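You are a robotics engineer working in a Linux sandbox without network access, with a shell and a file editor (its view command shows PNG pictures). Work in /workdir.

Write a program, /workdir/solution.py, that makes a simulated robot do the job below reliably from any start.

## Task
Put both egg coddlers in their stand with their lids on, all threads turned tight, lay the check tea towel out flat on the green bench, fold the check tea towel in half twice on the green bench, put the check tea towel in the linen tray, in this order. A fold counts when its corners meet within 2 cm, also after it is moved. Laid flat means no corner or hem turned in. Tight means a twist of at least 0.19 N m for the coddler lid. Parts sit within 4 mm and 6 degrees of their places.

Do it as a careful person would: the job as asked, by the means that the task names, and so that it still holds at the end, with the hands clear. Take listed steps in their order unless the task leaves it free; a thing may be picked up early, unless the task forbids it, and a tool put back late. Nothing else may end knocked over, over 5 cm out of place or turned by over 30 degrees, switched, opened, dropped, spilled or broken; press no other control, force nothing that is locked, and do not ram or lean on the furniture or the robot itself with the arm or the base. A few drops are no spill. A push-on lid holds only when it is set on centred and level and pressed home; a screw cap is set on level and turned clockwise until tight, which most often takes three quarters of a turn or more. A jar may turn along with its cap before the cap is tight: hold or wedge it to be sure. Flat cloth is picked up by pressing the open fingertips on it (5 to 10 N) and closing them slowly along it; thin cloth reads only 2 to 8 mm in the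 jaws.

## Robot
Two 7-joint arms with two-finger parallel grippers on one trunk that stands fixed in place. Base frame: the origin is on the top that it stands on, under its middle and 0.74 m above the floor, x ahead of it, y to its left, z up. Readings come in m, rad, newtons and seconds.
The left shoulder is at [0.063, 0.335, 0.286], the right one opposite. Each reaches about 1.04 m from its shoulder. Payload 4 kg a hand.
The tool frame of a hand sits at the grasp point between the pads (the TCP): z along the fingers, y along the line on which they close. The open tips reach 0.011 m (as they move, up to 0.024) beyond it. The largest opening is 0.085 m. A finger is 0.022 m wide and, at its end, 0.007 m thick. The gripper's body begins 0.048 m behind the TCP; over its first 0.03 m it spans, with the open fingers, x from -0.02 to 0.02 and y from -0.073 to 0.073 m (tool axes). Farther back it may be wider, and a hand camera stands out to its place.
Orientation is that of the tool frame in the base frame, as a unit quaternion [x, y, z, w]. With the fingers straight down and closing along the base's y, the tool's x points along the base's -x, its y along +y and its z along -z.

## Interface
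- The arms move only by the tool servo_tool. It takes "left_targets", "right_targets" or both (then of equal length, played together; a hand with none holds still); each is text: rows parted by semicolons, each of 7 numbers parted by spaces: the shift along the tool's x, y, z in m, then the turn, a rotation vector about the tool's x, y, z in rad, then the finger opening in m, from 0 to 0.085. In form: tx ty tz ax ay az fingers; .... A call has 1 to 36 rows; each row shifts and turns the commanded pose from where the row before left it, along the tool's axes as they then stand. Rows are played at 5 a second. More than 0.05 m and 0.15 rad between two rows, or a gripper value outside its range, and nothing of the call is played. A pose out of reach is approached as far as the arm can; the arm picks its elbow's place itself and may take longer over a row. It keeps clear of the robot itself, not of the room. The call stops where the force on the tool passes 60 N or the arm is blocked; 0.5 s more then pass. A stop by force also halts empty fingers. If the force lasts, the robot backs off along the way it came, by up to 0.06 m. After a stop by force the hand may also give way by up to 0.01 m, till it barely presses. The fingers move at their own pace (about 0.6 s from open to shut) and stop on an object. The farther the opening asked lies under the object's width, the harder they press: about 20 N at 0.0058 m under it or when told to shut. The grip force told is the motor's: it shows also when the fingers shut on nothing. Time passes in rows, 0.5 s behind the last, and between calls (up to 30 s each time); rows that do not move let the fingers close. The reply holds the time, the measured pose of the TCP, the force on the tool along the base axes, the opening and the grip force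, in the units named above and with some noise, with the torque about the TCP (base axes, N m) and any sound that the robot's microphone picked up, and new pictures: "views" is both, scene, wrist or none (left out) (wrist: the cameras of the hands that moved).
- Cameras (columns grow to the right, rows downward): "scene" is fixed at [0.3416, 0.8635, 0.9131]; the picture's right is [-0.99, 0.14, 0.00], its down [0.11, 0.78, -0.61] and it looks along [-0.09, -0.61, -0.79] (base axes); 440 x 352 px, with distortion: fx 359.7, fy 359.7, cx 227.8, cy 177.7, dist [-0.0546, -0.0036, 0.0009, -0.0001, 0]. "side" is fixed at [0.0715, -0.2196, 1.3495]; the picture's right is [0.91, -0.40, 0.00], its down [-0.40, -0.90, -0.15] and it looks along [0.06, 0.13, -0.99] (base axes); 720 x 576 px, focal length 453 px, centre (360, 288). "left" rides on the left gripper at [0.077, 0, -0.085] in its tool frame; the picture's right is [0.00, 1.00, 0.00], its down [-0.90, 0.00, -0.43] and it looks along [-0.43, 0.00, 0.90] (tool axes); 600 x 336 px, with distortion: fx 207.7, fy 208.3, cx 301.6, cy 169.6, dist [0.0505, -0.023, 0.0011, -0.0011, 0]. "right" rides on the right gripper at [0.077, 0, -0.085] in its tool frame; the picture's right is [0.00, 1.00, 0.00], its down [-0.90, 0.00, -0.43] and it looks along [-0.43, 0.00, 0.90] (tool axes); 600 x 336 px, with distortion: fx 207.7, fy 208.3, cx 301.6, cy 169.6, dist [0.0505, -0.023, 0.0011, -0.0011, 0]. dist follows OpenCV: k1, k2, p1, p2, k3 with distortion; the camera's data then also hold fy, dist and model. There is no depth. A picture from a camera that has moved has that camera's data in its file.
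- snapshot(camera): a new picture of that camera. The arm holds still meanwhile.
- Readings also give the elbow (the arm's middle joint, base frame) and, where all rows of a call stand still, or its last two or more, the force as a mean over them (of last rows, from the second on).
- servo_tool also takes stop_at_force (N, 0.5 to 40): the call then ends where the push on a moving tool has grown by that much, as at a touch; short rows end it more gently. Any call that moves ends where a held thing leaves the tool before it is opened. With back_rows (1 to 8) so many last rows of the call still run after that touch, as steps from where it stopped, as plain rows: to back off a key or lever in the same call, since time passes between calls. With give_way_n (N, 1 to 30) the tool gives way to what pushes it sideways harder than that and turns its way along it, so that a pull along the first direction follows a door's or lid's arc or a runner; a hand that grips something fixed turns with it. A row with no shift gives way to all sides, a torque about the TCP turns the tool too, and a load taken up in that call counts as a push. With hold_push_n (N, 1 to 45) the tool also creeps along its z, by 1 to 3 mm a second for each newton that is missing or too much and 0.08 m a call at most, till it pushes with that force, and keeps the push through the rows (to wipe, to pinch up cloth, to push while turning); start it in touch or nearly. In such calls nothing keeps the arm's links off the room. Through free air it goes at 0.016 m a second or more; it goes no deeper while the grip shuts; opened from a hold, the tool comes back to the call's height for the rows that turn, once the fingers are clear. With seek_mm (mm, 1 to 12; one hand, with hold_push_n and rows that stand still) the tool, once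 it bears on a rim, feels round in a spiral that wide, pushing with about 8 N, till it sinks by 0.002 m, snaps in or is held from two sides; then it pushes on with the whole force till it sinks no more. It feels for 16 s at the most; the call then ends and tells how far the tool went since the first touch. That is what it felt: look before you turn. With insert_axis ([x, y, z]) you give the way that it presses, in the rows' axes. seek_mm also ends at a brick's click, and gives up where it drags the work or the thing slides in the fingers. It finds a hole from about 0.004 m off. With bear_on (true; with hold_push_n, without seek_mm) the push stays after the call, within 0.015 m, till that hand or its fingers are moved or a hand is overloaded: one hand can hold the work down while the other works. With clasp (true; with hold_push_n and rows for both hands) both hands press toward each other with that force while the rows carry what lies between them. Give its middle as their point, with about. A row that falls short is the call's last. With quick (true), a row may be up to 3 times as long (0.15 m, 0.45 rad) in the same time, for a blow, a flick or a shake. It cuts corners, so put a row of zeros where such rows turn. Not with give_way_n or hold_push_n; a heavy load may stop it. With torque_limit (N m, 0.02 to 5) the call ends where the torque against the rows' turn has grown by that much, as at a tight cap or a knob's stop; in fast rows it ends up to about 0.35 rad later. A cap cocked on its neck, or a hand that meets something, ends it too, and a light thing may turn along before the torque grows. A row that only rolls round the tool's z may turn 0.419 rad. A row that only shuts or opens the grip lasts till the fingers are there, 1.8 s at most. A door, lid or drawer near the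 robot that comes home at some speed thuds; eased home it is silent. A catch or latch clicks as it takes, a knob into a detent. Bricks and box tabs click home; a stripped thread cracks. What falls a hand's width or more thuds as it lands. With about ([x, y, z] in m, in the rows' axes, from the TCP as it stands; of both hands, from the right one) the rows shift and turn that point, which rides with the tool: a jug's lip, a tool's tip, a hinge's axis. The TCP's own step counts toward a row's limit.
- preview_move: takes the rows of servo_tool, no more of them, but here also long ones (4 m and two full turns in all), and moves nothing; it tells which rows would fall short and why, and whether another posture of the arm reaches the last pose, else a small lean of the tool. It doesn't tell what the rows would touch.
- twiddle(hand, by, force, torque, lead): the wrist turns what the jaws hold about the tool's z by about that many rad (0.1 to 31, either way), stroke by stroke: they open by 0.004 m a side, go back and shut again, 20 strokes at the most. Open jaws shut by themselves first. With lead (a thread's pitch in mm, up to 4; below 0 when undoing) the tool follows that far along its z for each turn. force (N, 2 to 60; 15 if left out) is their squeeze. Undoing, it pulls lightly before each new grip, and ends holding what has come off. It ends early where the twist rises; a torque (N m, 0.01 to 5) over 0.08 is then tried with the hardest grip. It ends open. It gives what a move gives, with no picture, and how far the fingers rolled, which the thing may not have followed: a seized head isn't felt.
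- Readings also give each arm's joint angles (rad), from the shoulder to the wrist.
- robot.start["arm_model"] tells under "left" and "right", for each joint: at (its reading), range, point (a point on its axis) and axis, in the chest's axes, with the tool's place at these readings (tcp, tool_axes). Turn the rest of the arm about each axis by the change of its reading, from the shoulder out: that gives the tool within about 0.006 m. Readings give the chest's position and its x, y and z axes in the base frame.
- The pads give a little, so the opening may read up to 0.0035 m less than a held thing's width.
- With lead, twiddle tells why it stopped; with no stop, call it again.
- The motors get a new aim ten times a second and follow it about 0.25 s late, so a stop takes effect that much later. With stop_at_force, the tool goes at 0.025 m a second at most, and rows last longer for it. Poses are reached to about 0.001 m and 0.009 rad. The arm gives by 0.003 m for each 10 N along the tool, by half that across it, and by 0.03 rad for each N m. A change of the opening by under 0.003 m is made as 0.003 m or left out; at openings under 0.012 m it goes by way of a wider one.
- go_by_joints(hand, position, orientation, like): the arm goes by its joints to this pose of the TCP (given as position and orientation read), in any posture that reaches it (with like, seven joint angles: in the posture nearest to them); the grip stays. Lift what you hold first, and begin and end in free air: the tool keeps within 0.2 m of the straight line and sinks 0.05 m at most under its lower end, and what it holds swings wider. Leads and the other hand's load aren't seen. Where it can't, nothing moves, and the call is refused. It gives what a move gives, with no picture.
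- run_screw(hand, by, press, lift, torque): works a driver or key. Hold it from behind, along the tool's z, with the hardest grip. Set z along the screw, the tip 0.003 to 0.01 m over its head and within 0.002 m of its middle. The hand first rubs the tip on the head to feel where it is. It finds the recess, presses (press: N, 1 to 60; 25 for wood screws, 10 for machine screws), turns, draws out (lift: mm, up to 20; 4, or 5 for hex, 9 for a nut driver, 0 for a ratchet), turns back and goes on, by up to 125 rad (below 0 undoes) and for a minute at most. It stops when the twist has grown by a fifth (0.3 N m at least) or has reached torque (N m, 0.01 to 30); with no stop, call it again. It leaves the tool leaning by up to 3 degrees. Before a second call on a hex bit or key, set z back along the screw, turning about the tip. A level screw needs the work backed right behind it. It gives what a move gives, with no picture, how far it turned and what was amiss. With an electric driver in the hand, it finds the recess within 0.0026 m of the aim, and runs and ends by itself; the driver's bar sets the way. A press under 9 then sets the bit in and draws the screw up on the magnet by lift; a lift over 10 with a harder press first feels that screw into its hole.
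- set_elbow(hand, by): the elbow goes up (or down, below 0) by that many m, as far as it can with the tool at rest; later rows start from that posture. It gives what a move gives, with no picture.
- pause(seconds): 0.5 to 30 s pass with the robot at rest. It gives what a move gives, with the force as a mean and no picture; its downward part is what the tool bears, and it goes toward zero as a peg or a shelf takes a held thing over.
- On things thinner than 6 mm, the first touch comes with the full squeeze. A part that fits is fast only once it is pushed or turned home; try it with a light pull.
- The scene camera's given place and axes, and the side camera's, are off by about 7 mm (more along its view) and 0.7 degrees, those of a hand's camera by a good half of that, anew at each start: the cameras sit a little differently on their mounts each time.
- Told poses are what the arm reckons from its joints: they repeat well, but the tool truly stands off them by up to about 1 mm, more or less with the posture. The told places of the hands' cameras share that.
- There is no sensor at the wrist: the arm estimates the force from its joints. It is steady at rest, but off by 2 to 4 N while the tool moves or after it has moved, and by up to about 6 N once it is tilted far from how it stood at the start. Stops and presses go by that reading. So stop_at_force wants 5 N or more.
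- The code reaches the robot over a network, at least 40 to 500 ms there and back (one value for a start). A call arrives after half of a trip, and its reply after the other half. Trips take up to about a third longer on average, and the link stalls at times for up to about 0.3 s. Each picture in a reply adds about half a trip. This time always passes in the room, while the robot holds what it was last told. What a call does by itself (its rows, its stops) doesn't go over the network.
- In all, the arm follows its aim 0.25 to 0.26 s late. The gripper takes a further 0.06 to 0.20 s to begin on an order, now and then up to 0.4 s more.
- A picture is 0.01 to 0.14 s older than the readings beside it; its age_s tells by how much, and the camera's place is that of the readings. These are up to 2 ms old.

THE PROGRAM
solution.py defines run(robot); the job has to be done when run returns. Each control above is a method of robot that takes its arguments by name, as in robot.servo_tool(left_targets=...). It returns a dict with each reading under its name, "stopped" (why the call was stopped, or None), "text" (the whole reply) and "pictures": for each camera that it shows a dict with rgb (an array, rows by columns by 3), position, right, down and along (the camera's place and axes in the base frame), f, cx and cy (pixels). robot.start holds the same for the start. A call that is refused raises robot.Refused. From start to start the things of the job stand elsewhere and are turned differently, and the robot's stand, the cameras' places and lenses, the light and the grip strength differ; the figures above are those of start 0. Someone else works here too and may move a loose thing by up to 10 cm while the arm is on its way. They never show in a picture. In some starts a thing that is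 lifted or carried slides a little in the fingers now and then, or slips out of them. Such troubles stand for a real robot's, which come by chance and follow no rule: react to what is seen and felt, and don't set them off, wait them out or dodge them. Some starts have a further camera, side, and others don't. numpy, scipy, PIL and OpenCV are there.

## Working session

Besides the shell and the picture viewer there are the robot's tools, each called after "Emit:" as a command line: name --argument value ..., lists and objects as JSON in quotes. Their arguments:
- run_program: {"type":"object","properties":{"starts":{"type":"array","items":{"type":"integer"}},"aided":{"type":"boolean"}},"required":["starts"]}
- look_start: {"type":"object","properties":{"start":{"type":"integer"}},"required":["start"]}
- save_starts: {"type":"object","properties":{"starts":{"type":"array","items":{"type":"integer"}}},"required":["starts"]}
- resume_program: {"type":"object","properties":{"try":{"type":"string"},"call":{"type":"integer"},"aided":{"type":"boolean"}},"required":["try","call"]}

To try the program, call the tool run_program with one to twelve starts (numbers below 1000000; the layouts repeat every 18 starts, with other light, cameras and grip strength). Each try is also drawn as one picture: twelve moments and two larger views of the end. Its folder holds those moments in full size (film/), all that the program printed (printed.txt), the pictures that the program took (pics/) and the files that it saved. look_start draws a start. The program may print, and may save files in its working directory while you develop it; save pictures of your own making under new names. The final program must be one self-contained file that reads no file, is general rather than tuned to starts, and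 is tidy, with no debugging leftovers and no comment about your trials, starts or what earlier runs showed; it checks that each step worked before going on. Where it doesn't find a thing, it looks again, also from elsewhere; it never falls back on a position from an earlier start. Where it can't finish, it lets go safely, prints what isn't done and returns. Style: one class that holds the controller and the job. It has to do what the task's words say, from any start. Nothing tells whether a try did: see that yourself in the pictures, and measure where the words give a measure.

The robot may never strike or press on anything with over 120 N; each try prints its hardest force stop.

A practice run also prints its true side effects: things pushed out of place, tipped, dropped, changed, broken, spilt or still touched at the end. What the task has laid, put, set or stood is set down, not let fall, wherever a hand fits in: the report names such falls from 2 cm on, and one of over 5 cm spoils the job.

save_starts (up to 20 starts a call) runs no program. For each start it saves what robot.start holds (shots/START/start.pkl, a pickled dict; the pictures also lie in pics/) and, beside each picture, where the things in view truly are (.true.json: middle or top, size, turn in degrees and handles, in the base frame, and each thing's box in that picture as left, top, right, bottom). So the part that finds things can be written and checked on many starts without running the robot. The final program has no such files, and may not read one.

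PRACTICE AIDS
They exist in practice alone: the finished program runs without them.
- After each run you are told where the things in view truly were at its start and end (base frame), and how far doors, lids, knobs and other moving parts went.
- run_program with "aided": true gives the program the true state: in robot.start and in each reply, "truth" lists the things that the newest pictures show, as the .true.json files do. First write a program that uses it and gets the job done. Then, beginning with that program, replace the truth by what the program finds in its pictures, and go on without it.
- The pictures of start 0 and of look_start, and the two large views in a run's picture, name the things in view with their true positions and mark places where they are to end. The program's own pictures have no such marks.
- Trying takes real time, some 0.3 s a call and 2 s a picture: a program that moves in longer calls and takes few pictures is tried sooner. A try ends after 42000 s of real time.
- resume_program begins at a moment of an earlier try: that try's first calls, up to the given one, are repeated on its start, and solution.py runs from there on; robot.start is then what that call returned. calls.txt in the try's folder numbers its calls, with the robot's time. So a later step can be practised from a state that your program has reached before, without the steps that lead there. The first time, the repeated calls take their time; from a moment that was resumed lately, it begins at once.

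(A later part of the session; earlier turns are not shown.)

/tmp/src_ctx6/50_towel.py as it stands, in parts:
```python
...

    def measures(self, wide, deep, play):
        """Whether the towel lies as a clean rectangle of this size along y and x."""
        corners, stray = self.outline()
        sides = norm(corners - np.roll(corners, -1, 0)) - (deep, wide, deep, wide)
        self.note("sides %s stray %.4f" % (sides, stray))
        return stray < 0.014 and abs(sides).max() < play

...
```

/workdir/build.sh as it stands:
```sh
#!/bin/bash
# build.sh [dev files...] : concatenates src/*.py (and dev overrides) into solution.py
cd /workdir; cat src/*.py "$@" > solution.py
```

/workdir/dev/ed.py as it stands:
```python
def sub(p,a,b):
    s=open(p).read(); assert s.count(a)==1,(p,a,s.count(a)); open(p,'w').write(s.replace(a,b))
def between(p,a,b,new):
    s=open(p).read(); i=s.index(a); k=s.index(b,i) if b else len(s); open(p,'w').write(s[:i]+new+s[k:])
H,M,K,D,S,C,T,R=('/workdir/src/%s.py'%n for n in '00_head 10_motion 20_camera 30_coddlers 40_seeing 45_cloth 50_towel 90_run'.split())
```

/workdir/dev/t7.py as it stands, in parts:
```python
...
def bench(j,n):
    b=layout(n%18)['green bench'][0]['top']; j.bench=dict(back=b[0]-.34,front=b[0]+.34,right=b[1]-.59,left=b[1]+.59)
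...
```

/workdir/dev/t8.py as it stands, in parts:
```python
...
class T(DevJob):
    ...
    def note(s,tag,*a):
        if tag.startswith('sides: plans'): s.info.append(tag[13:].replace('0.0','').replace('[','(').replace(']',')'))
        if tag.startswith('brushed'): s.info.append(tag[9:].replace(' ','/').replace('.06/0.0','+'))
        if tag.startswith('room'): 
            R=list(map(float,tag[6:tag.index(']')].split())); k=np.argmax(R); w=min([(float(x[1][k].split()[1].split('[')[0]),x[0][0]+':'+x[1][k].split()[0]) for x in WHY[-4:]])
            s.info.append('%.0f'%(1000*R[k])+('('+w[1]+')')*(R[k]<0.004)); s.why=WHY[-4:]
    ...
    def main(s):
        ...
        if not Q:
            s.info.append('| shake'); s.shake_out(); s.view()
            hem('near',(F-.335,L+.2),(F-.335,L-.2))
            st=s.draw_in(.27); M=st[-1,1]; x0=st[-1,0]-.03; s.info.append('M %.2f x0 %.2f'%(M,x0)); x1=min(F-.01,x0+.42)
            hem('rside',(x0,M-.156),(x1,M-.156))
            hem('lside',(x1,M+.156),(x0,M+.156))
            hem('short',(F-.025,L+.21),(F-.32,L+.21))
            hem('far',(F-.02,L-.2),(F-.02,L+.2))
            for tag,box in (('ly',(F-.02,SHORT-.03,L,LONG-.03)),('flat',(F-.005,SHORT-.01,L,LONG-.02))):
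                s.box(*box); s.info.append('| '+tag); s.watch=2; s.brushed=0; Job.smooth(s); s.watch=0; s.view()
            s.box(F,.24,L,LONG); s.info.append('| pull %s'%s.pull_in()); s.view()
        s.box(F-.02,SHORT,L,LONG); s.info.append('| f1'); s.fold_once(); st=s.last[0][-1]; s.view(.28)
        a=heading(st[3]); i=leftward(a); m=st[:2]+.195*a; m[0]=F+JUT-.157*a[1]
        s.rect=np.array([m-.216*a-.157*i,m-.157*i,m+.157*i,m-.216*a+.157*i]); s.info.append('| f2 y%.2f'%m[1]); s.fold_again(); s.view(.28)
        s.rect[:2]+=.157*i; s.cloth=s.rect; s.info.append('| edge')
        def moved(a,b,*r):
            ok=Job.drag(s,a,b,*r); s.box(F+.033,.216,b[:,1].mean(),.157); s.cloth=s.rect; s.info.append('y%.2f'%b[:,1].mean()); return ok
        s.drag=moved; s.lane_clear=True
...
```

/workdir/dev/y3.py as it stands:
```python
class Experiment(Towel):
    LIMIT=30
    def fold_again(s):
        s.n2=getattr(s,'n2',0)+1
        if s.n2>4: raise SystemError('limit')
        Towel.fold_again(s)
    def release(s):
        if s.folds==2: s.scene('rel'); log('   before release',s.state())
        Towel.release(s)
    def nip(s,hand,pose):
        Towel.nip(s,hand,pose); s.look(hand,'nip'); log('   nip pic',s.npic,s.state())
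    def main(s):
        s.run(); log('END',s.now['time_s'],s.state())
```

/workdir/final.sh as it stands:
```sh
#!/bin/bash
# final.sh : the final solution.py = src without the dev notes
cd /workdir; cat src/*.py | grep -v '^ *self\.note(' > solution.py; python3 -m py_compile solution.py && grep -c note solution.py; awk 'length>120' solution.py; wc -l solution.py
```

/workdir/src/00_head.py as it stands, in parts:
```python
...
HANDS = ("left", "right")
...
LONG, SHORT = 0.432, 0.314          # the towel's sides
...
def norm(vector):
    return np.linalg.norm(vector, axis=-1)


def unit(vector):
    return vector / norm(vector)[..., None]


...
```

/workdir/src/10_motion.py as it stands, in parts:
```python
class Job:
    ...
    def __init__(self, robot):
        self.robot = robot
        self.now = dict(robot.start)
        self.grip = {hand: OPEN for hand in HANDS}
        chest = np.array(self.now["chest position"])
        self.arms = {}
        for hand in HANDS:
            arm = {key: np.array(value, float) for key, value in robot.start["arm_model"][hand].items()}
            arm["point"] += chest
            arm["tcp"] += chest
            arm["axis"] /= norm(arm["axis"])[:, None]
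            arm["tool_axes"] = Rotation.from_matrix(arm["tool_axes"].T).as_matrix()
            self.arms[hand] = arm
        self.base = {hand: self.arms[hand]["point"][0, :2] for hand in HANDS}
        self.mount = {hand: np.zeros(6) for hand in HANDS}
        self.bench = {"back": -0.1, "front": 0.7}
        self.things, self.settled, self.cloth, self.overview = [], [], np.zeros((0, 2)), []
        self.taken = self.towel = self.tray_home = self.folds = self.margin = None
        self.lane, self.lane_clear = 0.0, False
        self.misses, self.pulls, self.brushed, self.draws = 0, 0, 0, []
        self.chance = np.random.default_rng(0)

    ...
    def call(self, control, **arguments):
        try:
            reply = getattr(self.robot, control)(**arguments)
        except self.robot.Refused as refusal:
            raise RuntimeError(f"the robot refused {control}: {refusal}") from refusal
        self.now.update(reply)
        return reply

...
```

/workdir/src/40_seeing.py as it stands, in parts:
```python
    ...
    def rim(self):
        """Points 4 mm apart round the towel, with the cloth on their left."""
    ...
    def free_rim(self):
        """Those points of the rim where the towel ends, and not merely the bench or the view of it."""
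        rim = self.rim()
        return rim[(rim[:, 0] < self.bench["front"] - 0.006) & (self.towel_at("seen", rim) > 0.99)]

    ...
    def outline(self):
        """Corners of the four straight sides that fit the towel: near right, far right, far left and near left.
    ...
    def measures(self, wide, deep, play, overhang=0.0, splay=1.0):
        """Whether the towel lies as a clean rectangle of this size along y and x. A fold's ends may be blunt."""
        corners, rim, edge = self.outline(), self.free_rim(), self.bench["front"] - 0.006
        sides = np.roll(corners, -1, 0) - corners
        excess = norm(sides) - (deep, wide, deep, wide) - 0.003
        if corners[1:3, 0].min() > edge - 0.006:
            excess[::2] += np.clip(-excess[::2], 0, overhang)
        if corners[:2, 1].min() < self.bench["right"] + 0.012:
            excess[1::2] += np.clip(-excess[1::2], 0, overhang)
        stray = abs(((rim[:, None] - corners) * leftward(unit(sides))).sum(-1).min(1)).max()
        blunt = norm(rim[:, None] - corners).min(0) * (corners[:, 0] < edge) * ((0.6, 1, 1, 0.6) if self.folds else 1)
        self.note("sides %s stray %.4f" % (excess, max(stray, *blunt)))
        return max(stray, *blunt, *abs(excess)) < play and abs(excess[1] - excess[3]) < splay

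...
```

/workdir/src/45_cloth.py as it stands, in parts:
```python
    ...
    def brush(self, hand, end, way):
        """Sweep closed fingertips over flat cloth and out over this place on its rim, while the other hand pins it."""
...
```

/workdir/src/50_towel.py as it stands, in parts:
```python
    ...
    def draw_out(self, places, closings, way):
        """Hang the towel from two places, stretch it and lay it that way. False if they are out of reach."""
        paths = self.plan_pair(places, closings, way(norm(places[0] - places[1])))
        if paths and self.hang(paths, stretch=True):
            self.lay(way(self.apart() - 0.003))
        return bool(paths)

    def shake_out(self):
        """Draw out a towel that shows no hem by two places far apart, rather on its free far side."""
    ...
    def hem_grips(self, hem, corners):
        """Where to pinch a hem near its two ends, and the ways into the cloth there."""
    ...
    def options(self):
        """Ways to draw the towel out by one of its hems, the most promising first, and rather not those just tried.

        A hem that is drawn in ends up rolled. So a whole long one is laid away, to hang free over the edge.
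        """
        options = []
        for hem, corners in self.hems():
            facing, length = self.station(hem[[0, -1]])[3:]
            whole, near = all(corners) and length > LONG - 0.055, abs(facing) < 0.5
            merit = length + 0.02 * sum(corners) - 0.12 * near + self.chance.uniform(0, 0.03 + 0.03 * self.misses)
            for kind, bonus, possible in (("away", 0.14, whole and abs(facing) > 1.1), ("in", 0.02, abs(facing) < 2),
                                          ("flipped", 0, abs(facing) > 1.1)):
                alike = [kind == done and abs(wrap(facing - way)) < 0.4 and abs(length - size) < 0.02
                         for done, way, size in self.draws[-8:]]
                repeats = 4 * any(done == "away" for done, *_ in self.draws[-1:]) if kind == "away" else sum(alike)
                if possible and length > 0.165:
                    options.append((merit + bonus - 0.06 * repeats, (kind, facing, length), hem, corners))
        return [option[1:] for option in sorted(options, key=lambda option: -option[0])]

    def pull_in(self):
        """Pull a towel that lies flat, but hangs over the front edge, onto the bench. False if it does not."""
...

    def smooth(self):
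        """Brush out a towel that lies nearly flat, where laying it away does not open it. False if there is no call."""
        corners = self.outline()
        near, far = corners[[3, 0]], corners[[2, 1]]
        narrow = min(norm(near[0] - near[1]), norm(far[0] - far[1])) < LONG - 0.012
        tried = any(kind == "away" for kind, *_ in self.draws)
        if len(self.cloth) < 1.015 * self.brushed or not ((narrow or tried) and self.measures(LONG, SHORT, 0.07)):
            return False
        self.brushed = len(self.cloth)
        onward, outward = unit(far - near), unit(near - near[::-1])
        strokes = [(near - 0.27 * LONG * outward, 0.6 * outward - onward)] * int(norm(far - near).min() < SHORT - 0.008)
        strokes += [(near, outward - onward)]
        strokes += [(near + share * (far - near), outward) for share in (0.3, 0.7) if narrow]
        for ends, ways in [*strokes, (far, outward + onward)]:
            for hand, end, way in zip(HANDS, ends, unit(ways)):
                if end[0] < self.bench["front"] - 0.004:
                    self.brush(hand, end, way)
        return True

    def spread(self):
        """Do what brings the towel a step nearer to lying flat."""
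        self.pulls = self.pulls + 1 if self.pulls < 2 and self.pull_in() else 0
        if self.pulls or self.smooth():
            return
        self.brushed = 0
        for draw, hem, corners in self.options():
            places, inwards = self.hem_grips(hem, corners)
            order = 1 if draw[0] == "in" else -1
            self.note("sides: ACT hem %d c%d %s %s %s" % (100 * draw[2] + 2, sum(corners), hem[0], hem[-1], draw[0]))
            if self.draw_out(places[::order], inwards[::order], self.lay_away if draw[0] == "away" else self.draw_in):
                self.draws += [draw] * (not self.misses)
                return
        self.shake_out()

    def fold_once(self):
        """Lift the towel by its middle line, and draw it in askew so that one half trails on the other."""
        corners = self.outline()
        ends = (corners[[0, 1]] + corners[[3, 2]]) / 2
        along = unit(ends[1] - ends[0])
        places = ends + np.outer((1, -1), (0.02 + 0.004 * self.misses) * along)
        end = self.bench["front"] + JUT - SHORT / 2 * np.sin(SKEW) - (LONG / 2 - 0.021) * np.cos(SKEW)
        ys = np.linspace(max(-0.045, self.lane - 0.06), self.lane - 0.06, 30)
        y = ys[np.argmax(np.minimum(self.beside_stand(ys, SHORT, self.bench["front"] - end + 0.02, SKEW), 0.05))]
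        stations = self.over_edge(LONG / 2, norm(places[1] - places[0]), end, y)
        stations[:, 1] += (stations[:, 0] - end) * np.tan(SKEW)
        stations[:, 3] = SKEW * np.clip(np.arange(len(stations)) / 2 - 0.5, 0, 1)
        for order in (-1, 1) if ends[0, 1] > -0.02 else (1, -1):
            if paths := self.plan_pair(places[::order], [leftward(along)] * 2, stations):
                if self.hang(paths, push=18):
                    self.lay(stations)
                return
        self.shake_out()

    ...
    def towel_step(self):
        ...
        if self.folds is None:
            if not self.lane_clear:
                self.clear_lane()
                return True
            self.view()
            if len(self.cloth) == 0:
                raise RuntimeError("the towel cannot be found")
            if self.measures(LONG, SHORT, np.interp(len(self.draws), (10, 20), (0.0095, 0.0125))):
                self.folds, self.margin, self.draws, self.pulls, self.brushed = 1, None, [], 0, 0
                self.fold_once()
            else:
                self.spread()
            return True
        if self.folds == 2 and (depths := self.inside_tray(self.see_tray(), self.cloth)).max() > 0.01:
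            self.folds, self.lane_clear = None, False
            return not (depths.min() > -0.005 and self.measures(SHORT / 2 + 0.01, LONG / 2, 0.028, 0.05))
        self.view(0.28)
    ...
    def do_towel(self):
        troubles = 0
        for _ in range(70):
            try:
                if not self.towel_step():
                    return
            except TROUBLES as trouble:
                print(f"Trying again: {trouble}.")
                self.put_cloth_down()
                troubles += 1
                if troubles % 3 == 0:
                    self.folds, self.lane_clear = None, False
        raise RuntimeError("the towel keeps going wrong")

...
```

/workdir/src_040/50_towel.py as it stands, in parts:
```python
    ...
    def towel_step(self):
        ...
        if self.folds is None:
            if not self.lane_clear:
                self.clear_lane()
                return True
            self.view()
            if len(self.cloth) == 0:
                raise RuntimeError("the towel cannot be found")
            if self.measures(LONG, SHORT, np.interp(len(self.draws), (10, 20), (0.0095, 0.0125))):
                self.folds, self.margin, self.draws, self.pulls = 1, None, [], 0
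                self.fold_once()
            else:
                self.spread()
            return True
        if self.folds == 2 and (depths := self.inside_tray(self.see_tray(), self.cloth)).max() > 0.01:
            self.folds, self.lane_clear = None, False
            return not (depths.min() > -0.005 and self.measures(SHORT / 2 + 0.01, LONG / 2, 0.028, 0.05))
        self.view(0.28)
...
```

View /workdir/view/a.png

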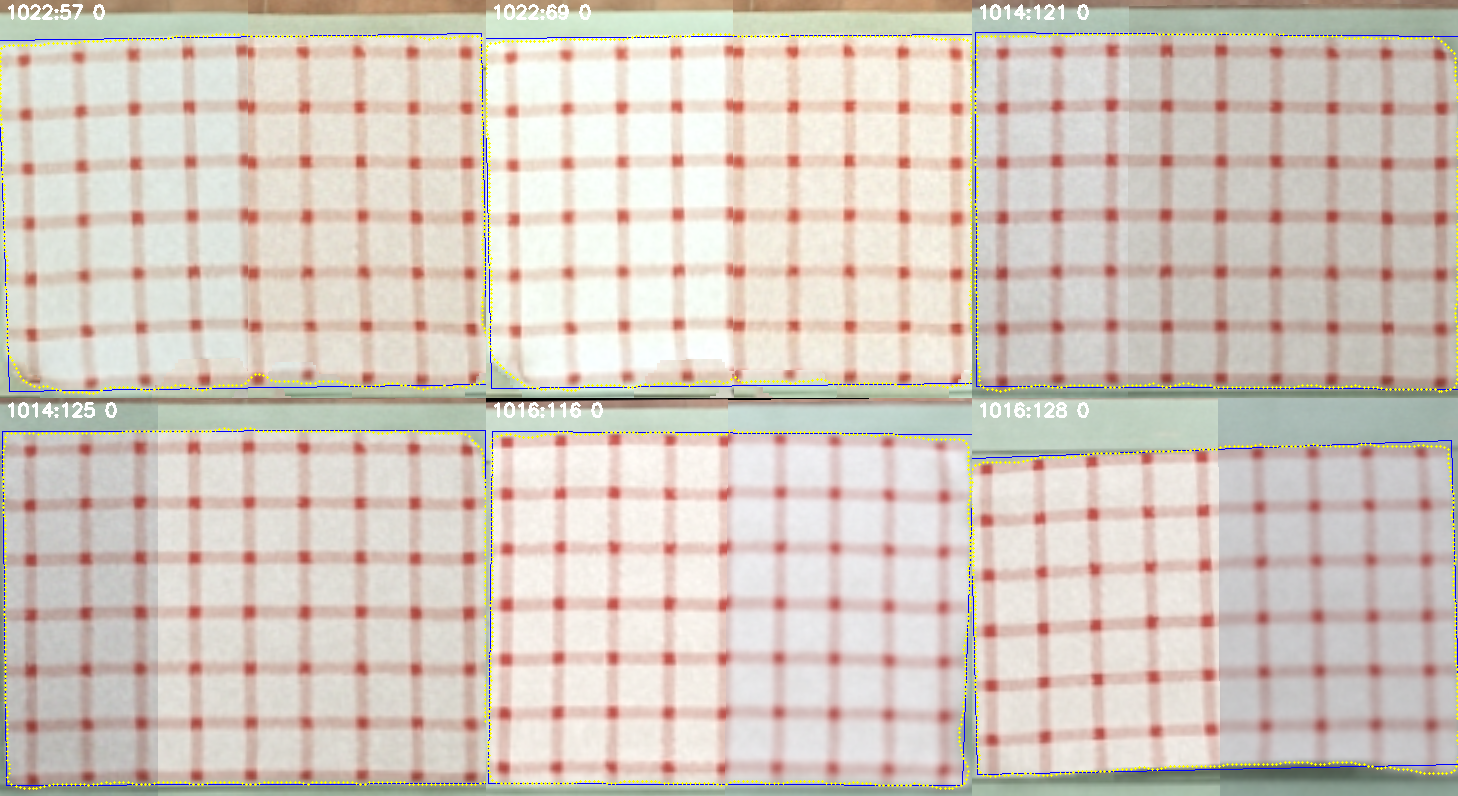

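```bash
cd /workdir && python3 - <<'E'
exec(open('/workdir/dev/ed.py').read())
between(T,'    def smooth(self):','    def fold_once(','''    def smooth(self):
        """Brush out the sides of a towel that stays turned in there, and is flat otherwise. False if there is no call."""
        if self.brushed or len(self.draws) < 3 or not self.measures(LONG, SHORT, 0.07):
            return False
        corners = self.outline()
        near, far, blunt = corners[[3, 0]], corners[[2, 1]], self.bluntness(corners)
        if norm(far - near).min() < SHORT - 0.02:
            return False
        if max(norm(near[0] - near[1]), norm(far[0] - far[1])) < LONG - 0.015:
            strokes = list(product((0.5, 0.94, 0.06), (0, 1)))
        else:
            spots = {3: (0.06, 0), 0: (0.06, 1), 2: (0.94, 0), 1: (0.94, 1)}
            strokes = [spots[corner] for corner in np.flatnonzero(blunt > 0.0095) if self.draws[-1][0] == "away"]
        for share, side in strokes:
            self.brush(HANDS[side], (near + share * (far - near))[side], unit(near - near[::-1])[side])
        self.brushed = True
        return bool(strokes)

    def spread(self):
        """Do what brings the towel a step nearer to lying flat."""
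        self.pulls = self.pulls + 1 if self.pulls < 2 and self.pull_in() else 0
        if self.pulls or self.smooth():
            return
        self.brushed = False
        for draw, hem, corners in self.options():
            places, inwards = self.hem_grips(hem, corners)
            order = 1 if draw[0] == "in" else -1
            self.note("sides: ACT hem %d c%d %s %s %s" % (100 * draw[2] + 2, sum(corners), hem[0], hem[-1], draw[0]))
            if self.draw_out(places[::order], inwards[::order], self.lay_away if draw[0] == "away" else self.draw_in):
                self.draws += [draw] * (not self.misses)
                return
        self.shake_out()

''')
sub(T,'self.folds, self.margin, self.draws, self.pulls, self.brushed = 1, None, [], 0, 0','self.folds, self.margin, self.draws, self.pulls = 1, None, [], 0')
sub(T,'("flipped", 0, abs(facing) > 1.1)):','("flipped", -0.06 * (length < SHORT and abs(facing) < 2), abs(facing) > 1.1)):')
sub(T,'for _ in range(70):','for _ in range(110):')
sub(M,'''        self.lane, self.lane_clear = 0.0, False
        self.misses, self.pulls, self.brushed, self.draws = 0, 0, 0, []
''','''        self.lane, self.lane_clear, self.brushed = 0.0, False, False
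        self.misses, self.pulls, self.draws = 0, 0, []
''')
sub(S,'''    def measures(self,''','''    def bluntness(self, corners):
        """How far the cloth falls short of each of the outline's corners that are on the bench."""
        return norm(self.free_rim()[:, None] - corners).min(0) * (corners[:, 0] < self.bench["front"] - 0.006)

    def measures(self,''')
sub(S,'''        blunt = norm(rim[:, None] - corners).min(0) * (corners[:, 0] < edge) * ((0.6, 1, 1, 0.6) if self.folds else 1)
''','''        blunt = self.bluntness(corners) * ((0.6, 1, 1, 0.6) if self.folds else 1)
''')
E
grep -n "def options" -A20 src/50_towel.py
```

```text
161:    def options(self):
162-        """Ways to draw the towel out by one of its hems, the most promising first, and rather not those just tried.
163-
164-        A hem that is drawn in ends up rolled. So a whole long one is laid away, to hang free over the edge.
165-        """
166-        options = []
167-        for hem, corners in self.hems():
168-            facing, length = self.station(hem[[0, -1]])[3:]
169-            whole, near = all(corners) and length > LONG - 0.055, abs(facing) < 0.5
170-            merit = length + 0.02 * sum(corners) - 0.12 * near + self.chance.uniform(0, 0.03 + 0.03 * self.misses)
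171-            for kind, bonus, possible in (("away", 0.14, whole and abs(facing) > 1.1), ("in", 0.02, abs(facing) < 2),
172-                                          ("flipped", -0.06 * (length < SHORT and abs(facing) < 2), abs(facing) > 1.1)):
173-                alike = [kind == done and abs(wrap(facing - way)) < 0.4 and abs(length - size) < 0.02
174-                         for done, way, size in self.draws[-8:]]
175-                repeats = 4 * any(done == "away" for done, *_ in self.draws[-1:]) if kind == "away" else sum(alike)
176-                if possible and length > 0.165:
177-                    options.append((merit + bonus - 0.06 * repeats, (kind, facing, length), hem, corners))
178-        return [option[1:] for option in sorted(options, key=lambda option: -option[0])]
179-
180-    def pull_in(self):
181-        """Pull a towel that lies flat, but hangs over the front edge, onto the bench. False if it does not."""
```

```bash
cd /workdir && python3 - <<'E'
exec(open('/workdir/dev/ed.py').read())
sub(T,'''            for kind, bonus, possible in (("away", 0.14, whole and abs(facing) > 1.1), ("in", 0.02, abs(facing) < 2),
                                          ("flipped", -0.06 * (length < SHORT and abs(facing) < 2), abs(facing) > 1.1)):
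''','''            far, close = abs(facing) > 1.1, abs(facing) < 2
            for kind, bonus, possible in (("away", 0.14, whole and far), ("in", 0.02, close),
                                          ("flipped", -0.06 * (close and length < SHORT), far)):
''')
sub(T,'"""Brush out the sides of a towel that stays turned in there, and is flat otherwise. False if there is no call."""','"""Brush out the sides of a towel that stays turned in only there. False if there is no call for it."""')
sub('/workdir/dev/t8.py',"s.watch=2; s.brushed=0;","s.watch=2; s.brushed=0; s.draws=[('away',0,0)]*3; s.bluntness=lambda c:np.full(4,.02);")
sub('/workdir/dev/t8.py',"(('ly',(F-.02,SHORT-.03,L,LONG-.03))","(('ly',(F-.005,SHORT-.01,L,LONG-.03))")
sub('/workdir/dev/y3.py',"LIMIT=30","LIMIT=36")
E
./build.sh dev/devbase.py; time python3 dev/t8.py 0 1 6 14 16 17 2>&1 | cut -c1-900
```

```text
0 ok sim 561 cpu 11 lane 0.000 | shake 10/0.05,0.05 | near 6/0.05,0.05 in M 0.00 x0 0.23 | rside 13 in | lside 13 in | short 15 in | far 24/0.00,0.11 away | ly + .04/1.6 + + + + | flat U + .02/0.0 + + + + joint@7/9 0.009[ 0.6  0.5  0.   2.5 -0.   0.1 -0.5] | pull True | f1 24 | f2 y0.01 (06 15 11 07 19 15 11 07) U N(elbow@10/22 0.012 q4 0.45) T(bench@0/8 0.035) T(joint@5/6 0.015) | edge other@12/25 0.009 y0.07 other@16/37 0.011 N(bench@15/22 0.019 q4 0.55) N(elbow@9/22 0.009 q4 0.43)
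1 ok sim 587 cpu 11 tray(0.38,-0.49 t0.00) lane -0.105 | shake 9 | near 7/0.55,0.55 U in M -0.05 x0 0.15 | rside 8 in | lside 8 in | short 8 in | far 24/0.00,0.38 away | ly + .04/1.6 + .04/0.0 + .04/0.0 | flat + .04/1.6 + .04/0.0 + .04/0.0 joint@3/9 0.007[ 0.2  0.5  0.   2.5  0.   0.2 -0.2] | pull True | f1 24 | f2 y-0.02 (12 09 06 07 12 09 06 07) N(bench@15/22 0.019 q4 0.81) T(bench@0/8 0.035) T(joint@5/6 0.012) | edge other@12/25 0.009 y0.03 bench@1/37 0.020 N(bench@15/22 0.019 q4 0.88) N(bench@15/22 0.019 q4 0.84) tray(0.28,-0.39 t0.00) U
6 ok sim 585 cpu 11 tray(0.42,-0.52 t0.00) lane -0.140 | shake 9 | near 7/0.45,0.45 in M -0.08 x0 0.15 | rside 7/0.40,0.55 away | lside 24/0.05,0.25 away | short 9 U in | far 24/0.00,0.25 away | ly .04/1.6 .04/1.6 + .04/0.0 + .06/1.6 | flat .02/0.0 .04/1.6 + .04/0.0 + .04/0.0 joint@4/9 0.007[ 0.   0.5 -0.   2.5  0.   0.1 -0. ] | pull True | f1 24 | f2 y-0.06 (2  24 24 24 24 24 24 24) N(elbow@10/22 -0.022 q4 0.17) T(other@7/8 0.030) T(other@5/6 0.015) | edge other@12/25 0.009 y-0.00 bench@1/37 0.020 N(elbow@9/22 0.012 q4 0.45) N(elbow@9/22 0.013 q4 0.45) U tray(0.39,-0.39 t0.00)
14 ok sim 621 cpu 14 tray(0.33,-0.32 t0.00) lane 0.035 | shake 7/0.35,0.35 U | near 6/0.40,0.40 in M 0.04 x0 0.15 | rside 8 in | lside 8 in | short -2(l:other@4/9) 7/0.40,0.40 flipped U | far 24/0.00,0.32 away | ly + .02/1.6 + .02/1.6 + .02/0.0 | flat + .02/1.6 + .02/1.6 + .02/0.0 joint@8/9 0.007[ 0.6  0.6 -0.1  2.5 -0.1  0.4 -0.6] U | pull True | f1 21/0.05,0.05 | f2 y0.03 (-12 -05 -04  08  09  09  09  08) U N(bench@15/22 0.019 q4 1.14) T(bench@0/8 0.035) T(other@5/6 0.007) | edge other@12/25 0.009 y0.09 bench@1/37 0.020 N(bench@15/22 0.019 q4 1.14) N(bench@15/22 0.019 q4 1.07) U tray(0.24,-0.10 t0.00)
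16 ok sim 617 cpu 15 tray(0.33,-0.32 t0.00) lane 0.035 | shake -0(l:other@0/9) -2(l:other@0/9) -2(l:other@0/9) 9 U | near 6/0.40,0.40 in M 0.04 x0 0.15 | rside 8 in | lside 8 X U U in | short -2(l:other@4/9) 8/0.40,0.40 flipped | far 24/0.00,0.32 away | ly + .02/1.6 + .02/1.6 + .02/0.0 | flat + .02/1.6 + .02/1.6 + .02/0.0 joint@8/9 0.007[ 0.6  0.6 -0.   2.5 -0.1  0.4 -0.6] | pull True | f1 21/0.05,0.05 | f2 y0.03 (-12 -05 -04  01  09  09  09  1 ) N(bench@15/22 0.019 q4 1.15) T(bench@0/8 0.035) T(joint@5/6 0.010) | edge other@12/25 0.009 y0.09 bench@1/37 0.020 N(bench@15/22 0.019 q4 1.14) N(bench@15/22 0.019 q4 1.07) U tray(0.29,-0.18 t0.00)
17 ok sim 636 cpu 12 tray(0.38,-0.56 t0.00) lane -0.210 | shake -3(r:joint@0/9) -3(r:joint@0/9) -5(l:other@28/29) 0(r:joint@0/9)/0.05,0.11 U | near 7/0.40,0.40 in M -0.16 x0 0.15 | rside -44(l:other@4/9) -48(l:other@0/9) NO | lside 9/0.05,0.20 U in | short 7/0.00,0.05 U U in | far 24/0.00,0.34 away | ly + .02/1.6 + .02/1.6 + .02/0.0 | flat + .02/1.6 + .02/1.6 + U .02/1.6 joint@5/9 0.008[-0.4  0.5 -0.   2.5  0.   0.3  0.3] | pull True | f1 14 | f2 y0.01 ( 02  02  02 -0.     02  02  02 -0.   ) N(bench@15/22 0.019 q4 0.86) T(bench@0/8 0.035) T(things@5/6 0.002) | edge other@12/25 0.009 y0.07 bench@1/37 0.020 N(bench@15/22 0.019 q4 0.88) N(bench@15/22 0.019 q4 0.80) U tray(0.30,-0.41 t0.00)
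real	1m13.613s
user	1m13.158s
sys	0m0.588s
```

```bash
cd /workdir && ./final.sh && ./build.sh dev/devbase.py dev/y1.py dev/y3.py && python3 -m py_compile solution.py && rm -rf src_044 && cp -r src src_044; df -h /workdir | tail -1
```

```text
0
1856 solution.py
/dev/vda        252G  8.7G   73G  11% /
```

Emit:
run_program --starts '[1027,1030,1032,1033,1034,1035,1036,1037,1038,1040,1042,1043]' --aided false

```text
start 1027: the program ran to its end; ended at 1059 s after 472 calls; force stops 0; side effects: none; picture: runs/044_start1027/film.png
truly, at the start (base frame, m): coddler stand middle [0.287, 0.205, 0.01], turned 6.0 degrees; egg coddler middle [0.385, 0.14, 0.029], turned 111.0 degrees; egg coddler middle [0.151, 0.212, 0.029], turned 119.0 degrees; coddler lid middle [0.225, 0.377, 0.018], turned -158.0 degrees; coddler lid middle [0.338, 0.357, 0.018], turned -104.0 degrees; check tea towel middle [0.319, -0.029, 0.02], its own corners [[0.38, 0.07, 0.004], [0.291, 0.074, 0.001], [0.296, 0.003, 0.059], [0.435, -0.127, 0.001]], 27% lying open; green bench top [0.185, -0.05, 0.0], turned 90.0 degrees; dry tray top [0.276, -0.392, 0.006], turned 78.0 degrees; linen tray middle [0.276, -0.392, 0.015], turned 78.0 degrees
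truly, at the end (base frame, m): coddler stand middle [0.287, 0.205, 0.01], turned 6.0 degrees; egg coddler middle [0.284, 0.241, 0.041], turned -120.0 degrees; egg coddler middle [0.289, 0.169, 0.041], turned -118.0 degrees; coddler lid middle [0.289, 0.169, 0.079], turned 85.0 degrees; coddler lid middle [0.284, 0.241, 0.079], turned -125.0 degrees; check tea towel middle [0.283, -0.395, 0.01], its own corners [[0.394, -0.336, 0.015], [0.398, -0.337, 0.009], [0.401, -0.338, 0.007], [0.395, -0.341, 0.016]], 26% lying open; green bench top [0.185, -0.05, 0.0], turned 90.0 degrees; dry tray top [0.278, -0.394, 0.006], turned 77.0 degrees; linen tray middle [0.278, -0.394, 0.015], turned 77.0 degrees

start 1030: the program ran to its end; ended at 680 s after 313 calls; force stops 0; side effects: none; picture: runs/044_start1030/film.png
truly, at the start (base frame, m): coddler stand middle [0.195, 0.207, 0.01], turned -172.0 degrees; egg coddler middle [0.18, 0.351, 0.029], turned 177.0 degrees; egg coddler middle [0.37, 0.184, 0.029], turned -168.0 degrees; coddler lid middle [0.342, 0.434, 0.018], turned -128.0 degrees; coddler lid middle [0.432, 0.357, 0.018], turned -94.0 degrees; check tea towel middle [0.278, -0.114, 0.018], its own corners [[0.336, -0.007, 0.002], [0.25, 0.0, 0.001], [0.272, -0.075, 0.041], [0.369, -0.23, 0.001]], 26% lying open; green bench top [0.185, -0.05, 0.0], turned 90.0 degrees; dry tray top [0.335, -0.413, 0.006], turned 78.0 degrees; linen tray middle [0.335, -0.413, 0.015], turned 78.0 degrees
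truly, at the end (base frame, m): coddler stand middle [0.195, 0.207, 0.01], turned -172.0 degrees; egg coddler middle [0.201, 0.171, 0.041], turned 22.0 degrees; egg coddler middle [0.19, 0.242, 0.041], turned -19.0 degrees; coddler lid middle [0.201, 0.171, 0.079], turned 6.0 degrees; coddler lid middle [0.19, 0.242, 0.079], turned -111.0 degrees; check tea towel middle [0.334, -0.416, 0.01], its own corners [[0.448, -0.355, 0.008], [0.45, -0.361, 0.01], [0.448, -0.36, 0.012], [0.447, -0.359, 0.007]], 26% lying open; green bench top [0.185, -0.05, 0.0], turned 90.0 degrees; dry tray top [0.338, -0.416, 0.006], turned 78.0 degrees; linen tray middle [0.338, -0.416, 0.015], turned 78.0 degrees

start 1032: the program ran to its end; ended at 777 s after 363 calls; force stops 0; side effects: none; picture: runs/044_start1032/film.png
truly, at the start (base frame, m): coddler stand middle [0.388, 0.156, 0.01], turned -58.0 degrees; egg coddler middle [0.222, 0.311, 0.029], turned -88.0 degrees; egg coddler middle [0.329, 0.336, 0.029], turned 21.0 degrees; coddler lid middle [0.442, 0.28, 0.018], turned -55.0 degrees; coddler lid middle [0.448, 0.433, 0.018], turned -32.0 degrees; check tea towel middle [0.382, -0.102, 0.018], its own corners [[0.45, -0.004, 0.01], [0.367, 0.015, 0.001], [0.339, -0.024, 0.001], [0.396, -0.266, 0.001]], 27% lying open; green bench top [0.235, -0.05, 0.0], turned 90.0 degrees; dry tray top [0.391, -0.386, 0.006], turned 62.0 degrees; linen tray middle [0.391, -0.386, 0.015], turned 62.0 degrees
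truly, at the end (base frame, m): coddler stand middle [0.388, 0.156, 0.01], turned -58.0 degrees; egg coddler middle [0.419, 0.175, 0.041], turned 32.0 degrees; egg coddler middle [0.357, 0.137, 0.041], turned 157.0 degrees; coddler lid middle [0.357, 0.137, 0.079], turned -100.0 degrees; coddler lid middle [0.419, 0.175, 0.079], turned -168.0 degrees; check tea towel middle [0.391, -0.399, 0.011], its own corners [[0.516, -0.373, 0.011], [0.516, -0.382, 0.009], [0.518, -0.379, 0.007], [0.512, -0.373, 0.013]], 25% lying open; green bench top [0.235, -0.05, 0.0], turned 90.0 degrees; dry tray top [0.395, -0.392, 0.006], turned 62.0 degrees; linen tray middle [0.395, -0.392, 0.015], turned 62.0 degrees

start 1033: the program ran to its end; ended at 724 s after 308 calls; force stops 0; side effects: none; picture: runs/044_start1033/film.png
truly, at the start (base frame, m): coddler stand middle [0.317, 0.423, 0.01], turned -25.0 degrees; egg coddler middle [0.093, 0.165, 0.029], turned 59.0 degrees; egg coddler middle [0.393, 0.076, 0.029], turned 106.0 degrees; coddler lid middle [0.492, 0.2, 0.018], turned -167.0 degrees; coddler lid middle [0.483, 0.333, 0.018], turned -73.0 degrees; check tea towel middle [0.368, -0.141, 0.02], its own corners [[0.368, -0.029, 0.005], [0.293, -0.061, 0.001], [0.345, -0.124, 0.061], [0.486, -0.209, 0.001]], 25% lying open; green bench top [0.235, -0.05, 0.0], turned 90.0 degrees; dry tray top [0.297, -0.435, 0.006], turned 76.0 degrees
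truly, at the end (base frame, m): coddler stand middle [0.317, 0.423, 0.01], turned -25.0 degrees; egg coddler middle [0.332, 0.456, 0.041], turned -74.0 degrees; egg coddler middle [0.302, 0.39, 0.041], turned -87.0 degrees; coddler lid middle [0.302, 0.39, 0.079], turned -166.0 degrees; coddler lid middle [0.332, 0.456, 0.079], turned -69.0 degrees; check tea towel middle [0.294, -0.438, 0.01], its own corners [[0.414, -0.39, 0.008], [0.415, -0.389, 0.009], [0.412, -0.391, 0.015], [0.414, -0.395, 0.007]], 26% lying open; green bench top [0.235, -0.05, 0.0], turned 90.0 degrees; dry tray top [0.297, -0.435, 0.006], turned 76.0 degrees; linen tray middle [0.297, -0.435, 0.015], turned 76.0 degrees

start 1034: the program ran to its end; ended at 784 s after 373 calls; force stops 0; side effects: none; picture: runs/044_start1034/film.png
truly, at the start (base frame, m): coddler stand middle [0.251, 0.275, 0.01], turned -127.0 degrees; egg coddler middle [0.326, 0.482, 0.029], turned 47.0 degrees; egg coddler middle [0.178, 0.399, 0.029], turned -104.0 degrees; coddler lid middle [0.496, 0.233, 0.018], turned -57.0 degrees; coddler lid middle [0.399, 0.378, 0.018], turned 52.0 degrees; check tea towel middle [0.371, 0.056, 0.017], its own corners [[0.386, 0.178, 0.003], [0.307, 0.142, 0.001], [0.237, 0.003, 0.003], [0.506, -0.045, 0.001]], 31% lying open; green bench top [0.235, 0.05, 0.0], turned 90.0 degrees; dry tray top [0.313, -0.266, 0.006], turned 75.0 degrees; linen tray middle [0.313, -0.266, 0.015], turned 75.0 degrees
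truly, at the end (base frame, m): coddler stand middle [0.251, 0.275, 0.01], turned -127.0 degrees; egg coddler middle [0.221, 0.298, 0.041], turned -161.0 degrees; egg coddler middle [0.281, 0.254, 0.041], turned -27.0 degrees; coddler lid middle [0.281, 0.254, 0.079], turned -100.0 degrees; coddler lid middle [0.221, 0.298, 0.079], turned 38.0 degrees; check tea towel middle [0.316, -0.269, 0.01], its own corners [[0.433, -0.22, 0.008], [0.433, -0.217, 0.014], [0.433, -0.221, 0.015], [0.436, -0.222, 0.007]], 26% lying open; green bench top [0.235, 0.05, 0.0], turned 90.0 degrees; dry tray top [0.315, -0.269, 0.006], turned 76.0 degrees; linen tray middle [0.315, -0.269, 0.015], turned 76.0 degrees

start 1035: the program ran to its end; ended at 1351 s after 521 calls; force stops 0; side effects: none; picture: runs/044_start1035/film.png
truly, at the start (base frame, m): coddler stand middle [0.445, 0.294, 0.01], turned -162.0 degrees; egg coddler middle [0.21, 0.293, 0.029], turned 111.0 degrees; egg coddler middle [0.315, 0.312, 0.029], turned -66.0 degrees; coddler lid middle [0.388, 0.481, 0.018], turned -75.0 degrees; coddler lid middle [0.205, 0.513, 0.018], turned -36.0 degrees; check tea towel middle [0.325, 0.011, 0.02], its own corners [[0.392, 0.099, 0.005], [0.311, 0.126, 0.001], [0.293, 0.044, 0.052], [0.392, -0.085, 0.001]], 25% lying open; green bench top [0.235, 0.0, 0.0], turned 90.0 degrees; dry tray top [0.378, -0.295, 0.006], turned 89.0 degrees
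truly, at the end (base frame, m): coddler stand middle [0.445, 0.294, 0.01], turned -162.0 degrees; egg coddler middle [0.456, 0.259, 0.041], turned 73.0 degrees; egg coddler middle [0.433, 0.329, 0.041], turned 103.0 degrees; coddler lid middle [0.433, 0.329, 0.079], turned -116.0 degrees; coddler lid middle [0.456, 0.259, 0.079], turned 43.0 degrees; check tea towel middle [0.376, -0.296, 0.009], its own corners [[0.477, -0.217, 0.01], [0.478, -0.215, 0.009], [0.477, -0.218, 0.007], [0.475, -0.223, 0.013]], 26% lying open; green bench top [0.235, 0.0, 0.0], turned 90.0 degrees; dry tray top [0.377, -0.296, 0.006], turned 90.0 degrees; linen tray middle [0.377, -0.296, 0.015], turned 90.0 degrees

start 1036: the program ran to its end; ended at 1177 s after 530 calls; force stops 0; side effects: none; picture: runs/044_start1036/film.png
truly, at the start (base frame, m): coddler stand middle [0.149, 0.109, 0.01], turned -48.0 degrees; egg coddler middle [0.376, 0.311, 0.029], turned 159.0 degrees; egg coddler middle [0.23, 0.337, 0.029], turned -177.0 degrees; coddler lid middle [0.349, 0.192, 0.018], turned -161.0 degrees; coddler lid middle [0.398, 0.428, 0.018], turned 79.0 degrees; check tea towel middle [0.309, -0.013, 0.017], its own corners [[0.391, 0.074, 0.005], [0.307, 0.096, 0.001], [0.277, 0.044, 0.022], [0.369, -0.128, 0.001]], 27% lying open; green bench top [0.235, -0.05, 0.0], turned 90.0 degrees; dry tray top [0.301, -0.405, 0.006], turned 110.0 degrees; linen tray middle [0.301, -0.405, 0.015], turned 110.0 degrees
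truly, at the end (base frame, m): coddler stand middle [0.149, 0.109, 0.01], turned -48.0 degrees; egg coddler middle [0.177, 0.134, 0.041], turned -150.0 degrees; egg coddler middle [0.121, 0.085, 0.041], turned 151.0 degrees; coddler lid middle [0.121, 0.085, 0.079], turned 62.0 degrees; coddler lid middle [0.177, 0.134, 0.079], turned -33.0 degrees; check tea towel middle [0.302, -0.408, 0.01], its own corners [[0.374, -0.305, 0.012], [0.374, -0.31, 0.007], [0.371, -0.304, 0.008], [0.378, -0.3, 0.007]], 27% lying open; green bench top [0.235, -0.05, 0.0], turned 90.0 degrees; dry tray top [0.305, -0.404, 0.006], turned 109.0 degrees; linen tray middle [0.305, -0.404, 0.015], turned 109.0 degrees

start 1037: the program ran to its end; ended at 956 s after 396 calls; force stops 0; side effects: none; picture: runs/044_start1037/film.png
truly, at the start (base frame, m): coddler stand middle [0.315, 0.295, 0.01], turned 90.0 degrees; egg coddler middle [0.209, 0.144, 0.029], turned -68.0 degrees; egg coddler middle [0.208, 0.404, 0.029], turned -143.0 degrees; coddler lid middle [0.522, 0.264, 0.018], turned 27.0 degrees; coddler lid middle [0.357, 0.493, 0.018], turned 81.0 degrees; check tea towel middle [0.308, 0.002, 0.018], its own corners [[0.331, 0.125, 0.002], [0.242, 0.114, 0.001], [0.239, 0.024, 0.001], [0.403, -0.125, 0.001]], 28% lying open; green bench top [0.235, 0.0, 0.0], turned 90.0 degrees; dry tray top [0.367, -0.272, 0.006], turned 86.0 degrees; linen tray middle [0.367, -0.272, 0.015], turned 86.0 degrees
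truly, at the end (base frame, m): coddler stand middle [0.315, 0.295, 0.01], turned 90.0 degrees; egg coddler middle [0.279, 0.295, 0.041], turned 93.0 degrees; egg coddler middle [0.352, 0.296, 0.041], turned -1.0 degrees; coddler lid middle [0.279, 0.295, 0.079], turned -31.0 degrees; coddler lid middle [0.352, 0.296, 0.079], turned 137.0 degrees; check tea towel middle [0.369, -0.275, 0.009], its own corners [[0.474, -0.2, 0.007], [0.473, -0.209, 0.019], [0.478, -0.202, 0.01], [0.473, -0.202, 0.009]], 26% lying open; green bench top [0.235, 0.0, 0.0], turned 90.0 degrees; dry tray top [0.368, -0.273, 0.006], turned 86.0 degrees; linen tray middle [0.368, -0.273, 0.015], turned 86.0 degrees

start 1038: the program ran to its end; ended at 1424 s after 583 calls; force stops 0; side effects: none; picture: runs/044_start1038/film.png
truly, at the start (base frame, m): coddler stand middle [0.24, 0.231, 0.01], turned -18.0 degrees; egg coddler middle [0.433, 0.48, 0.029], turned -126.0 degrees; egg coddler middle [0.379, 0.114, 0.029], turned 21.0 degrees; coddler lid middle [0.26, 0.405, 0.018], turned 23.0 degrees; coddler lid middle [0.424, 0.349, 0.018], turned -114.0 degrees; check tea towel middle [0.25, -0.127, 0.02], its own corners [[0.326, -0.031, 0.006], [0.238, -0.015, 0.001], [0.239, -0.071, 0.037], [0.311, -0.23, 0.002]], 23% lying open; green bench top [0.185, -0.05, 0.0], turned 90.0 degrees; dry tray top [0.341, -0.342, 0.006], turned 93.0 degrees
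truly, at the end (base frame, m): coddler stand middle [0.239, 0.233, 0.01], turned -18.0 degrees; egg coddler middle [0.252, 0.269, 0.041], turned 53.0 degrees; egg coddler middle [0.228, 0.201, 0.041], turned -112.0 degrees; coddler lid middle [0.228, 0.201, 0.079], turned 26.0 degrees; coddler lid middle [0.252, 0.269, 0.079], turned -115.0 degrees; check tea towel middle [0.34, -0.345, 0.01], its own corners [[0.446, -0.268, 0.01], [0.433, -0.268, 0.007], [0.432, -0.264, 0.009], [0.45, -0.267, 0.007]], 27% lying open; green bench top [0.185, -0.05, 0.0], turned 90.0 degrees; dry tray top [0.342, -0.343, 0.006], turned 92.0 degrees; linen tray middle [0.342, -0.343, 0.015], turned 92.0 degrees
Trying again: the hands were held up.

start 1040: the program ran to its end; ended at 1836 s after 689 calls; force stops 0; side effects: none; picture: runs/044_start1040/film.png
truly, at the start (base frame, m): coddler stand middle [0.335, 0.437, 0.01], turned 76.0 degrees; egg coddler middle [0.257, 0.552, 0.029], turned 33.0 degrees; egg coddler middle [-0.009, 0.559, 0.029], turned -120.0 degrees; coddler lid middle [0.352, 0.695, 0.018], turned 175.0 degrees; coddler lid middle [0.083, 0.68, 0.018], turned 138.0 degrees; check tea towel middle [0.232, 0.213, 0.021], its own corners [[0.304, 0.303, 0.003], [0.213, 0.316, 0.001], [0.193, 0.248, 0.053], [0.327, 0.124, 0.002]], 25% lying open; dry tray top [0.244, -0.099, 0.006], turned 83.0 degrees; linen tray middle [0.244, -0.099, 0.015], turned 83.0 degrees
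truly, at the end (base frame, m): coddler stand middle [0.335, 0.437, 0.01], turned 76.0 degrees; egg coddler middle [0.299, 0.446, 0.041], turned 125.0 degrees; egg coddler middle [0.371, 0.427, 0.041], turned -42.0 degrees; coddler lid middle [0.299, 0.446, 0.079], turned 130.0 degrees; coddler lid middle [0.371, 0.427, 0.079], turned 95.0 degrees; check tea towel middle [0.248, -0.098, 0.01], its own corners [[0.359, -0.037, 0.014], [0.357, -0.039, 0.007], [0.356, -0.033, 0.007], [0.365, -0.036, 0.012]], 27% lying open; green bench top [0.135, 0.2, 0.0], turned 90.0 degrees; dry tray top [0.249, -0.097, 0.006], turned 84.0 degrees; linen tray middle [0.249, -0.097, 0.015], turned 84.0 degrees

start 1042: the program ran to its end; ended at 2292 s after 874 calls; force stops 0; side effects: none; picture: runs/044_start1042/film.png
truly, at the start (base frame, m): coddler stand middle [0.036, 0.636, 0.01], turned 49.0 degrees; egg coddler middle [0.408, 0.57, 0.029], turned 75.0 degrees; egg coddler middle [0.185, 0.419, 0.029], turned -87.0 degrees; coddler lid middle [0.262, 0.625, 0.018], turned -167.0 degrees; coddler lid middle [0.358, 0.682, 0.018], turned 110.0 degrees; check tea towel middle [0.259, 0.111, 0.019], its own corners [[0.323, 0.209, 0.006], [0.238, 0.219, 0.001], [0.253, 0.127, 0.056], [0.334, -0.029, 0.001]], 27% lying open; green bench top [0.135, 0.2, 0.0], turned 90.0 degrees; dry tray top [0.294, -0.182, 0.006], turned 97.0 degrees; linen tray middle [0.294, -0.182, 0.015], turned 97.0 degrees
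truly, at the end (base frame, m): coddler stand middle [0.036, 0.636, 0.01], turned 49.0 degrees; egg coddler middle [0.063, 0.612, 0.041], turned -109.0 degrees; egg coddler middle [0.01, 0.66, 0.041], turned 77.0 degrees; coddler lid middle [0.01, 0.66, 0.079], turned 103.0 degrees; coddler lid middle [0.063, 0.612, 0.079], turned -43.0 degrees; check tea towel middle [0.31, 0.046, 0.002], its own corners [[0.154, -0.172, 0.001], [0.466, -0.161, 0.001], [0.459, 0.233, 0.012], [0.157, 0.264, 0.001]], 97% lying open; green bench top [0.135, 0.2, 0.0], turned 90.0 degrees; dry tray top [0.325, -0.314, 0.006], turned 90.0 degrees
FAILED : raise SystemError('limit')
                         ^^^^^^^^^^^^^^^^^^^^^^^^^^
SystemError: limit

start 1043: the program ran to its end; ended at 927 s after 426 calls; force stops 0; side effects: none; picture: runs/044_start1043/film.png
truly, at the start (base frame, m): coddler stand middle [0.174, 0.094, 0.01], turned -15.0 degrees; egg coddler middle [0.281, 0.302, 0.029], turned 160.0 degrees; egg coddler middle [0.331, 0.101, 0.029], turned -116.0 degrees; coddler lid middle [0.447, 0.333, 0.018], turned -4.0 degrees; coddler lid middle [0.426, 0.22, 0.018], turned 43.0 degrees; check tea towel middle [0.247, -0.13, 0.02], its own corners [[0.242, -0.021, 0.008], [0.184, -0.094, 0.001], [0.213, -0.094, 0.031], [0.368, -0.195, 0.001]], 23% lying open; green bench top [0.185, -0.05, 0.0], turned 90.0 degrees; dry tray top [0.299, -0.41, 0.006], turned 58.0 degrees; linen tray middle [0.299, -0.41, 0.015], turned 58.0 degrees
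truly, at the end (base frame, m): coddler stand middle [0.174, 0.094, 0.01], turned -15.0 degrees; egg coddler middle [0.163, 0.06, 0.041], turned -160.0 degrees; egg coddler middle [0.182, 0.129, 0.041], turned 23.0 degrees; coddler lid middle [0.163, 0.06, 0.079], turned -163.0 degrees; coddler lid middle [0.182, 0.129, 0.079], turned 16.0 degrees; check tea towel middle [0.301, -0.414, 0.01], its own corners [[0.425, -0.4, 0.008], [0.432, -0.4, 0.01], [0.424, -0.394, 0.011], [0.423, -0.403, 0.007]], 26% lying open; green bench top [0.185, -0.05, 0.0], turned 90.0 degrees; dry tray top [0.301, -0.41, 0.006], turned 59.0 degrees; linen tray middle [0.301, -0.41, 0.015], turned 59.0 degrees
Trying again: the grip on the lid failed.
```

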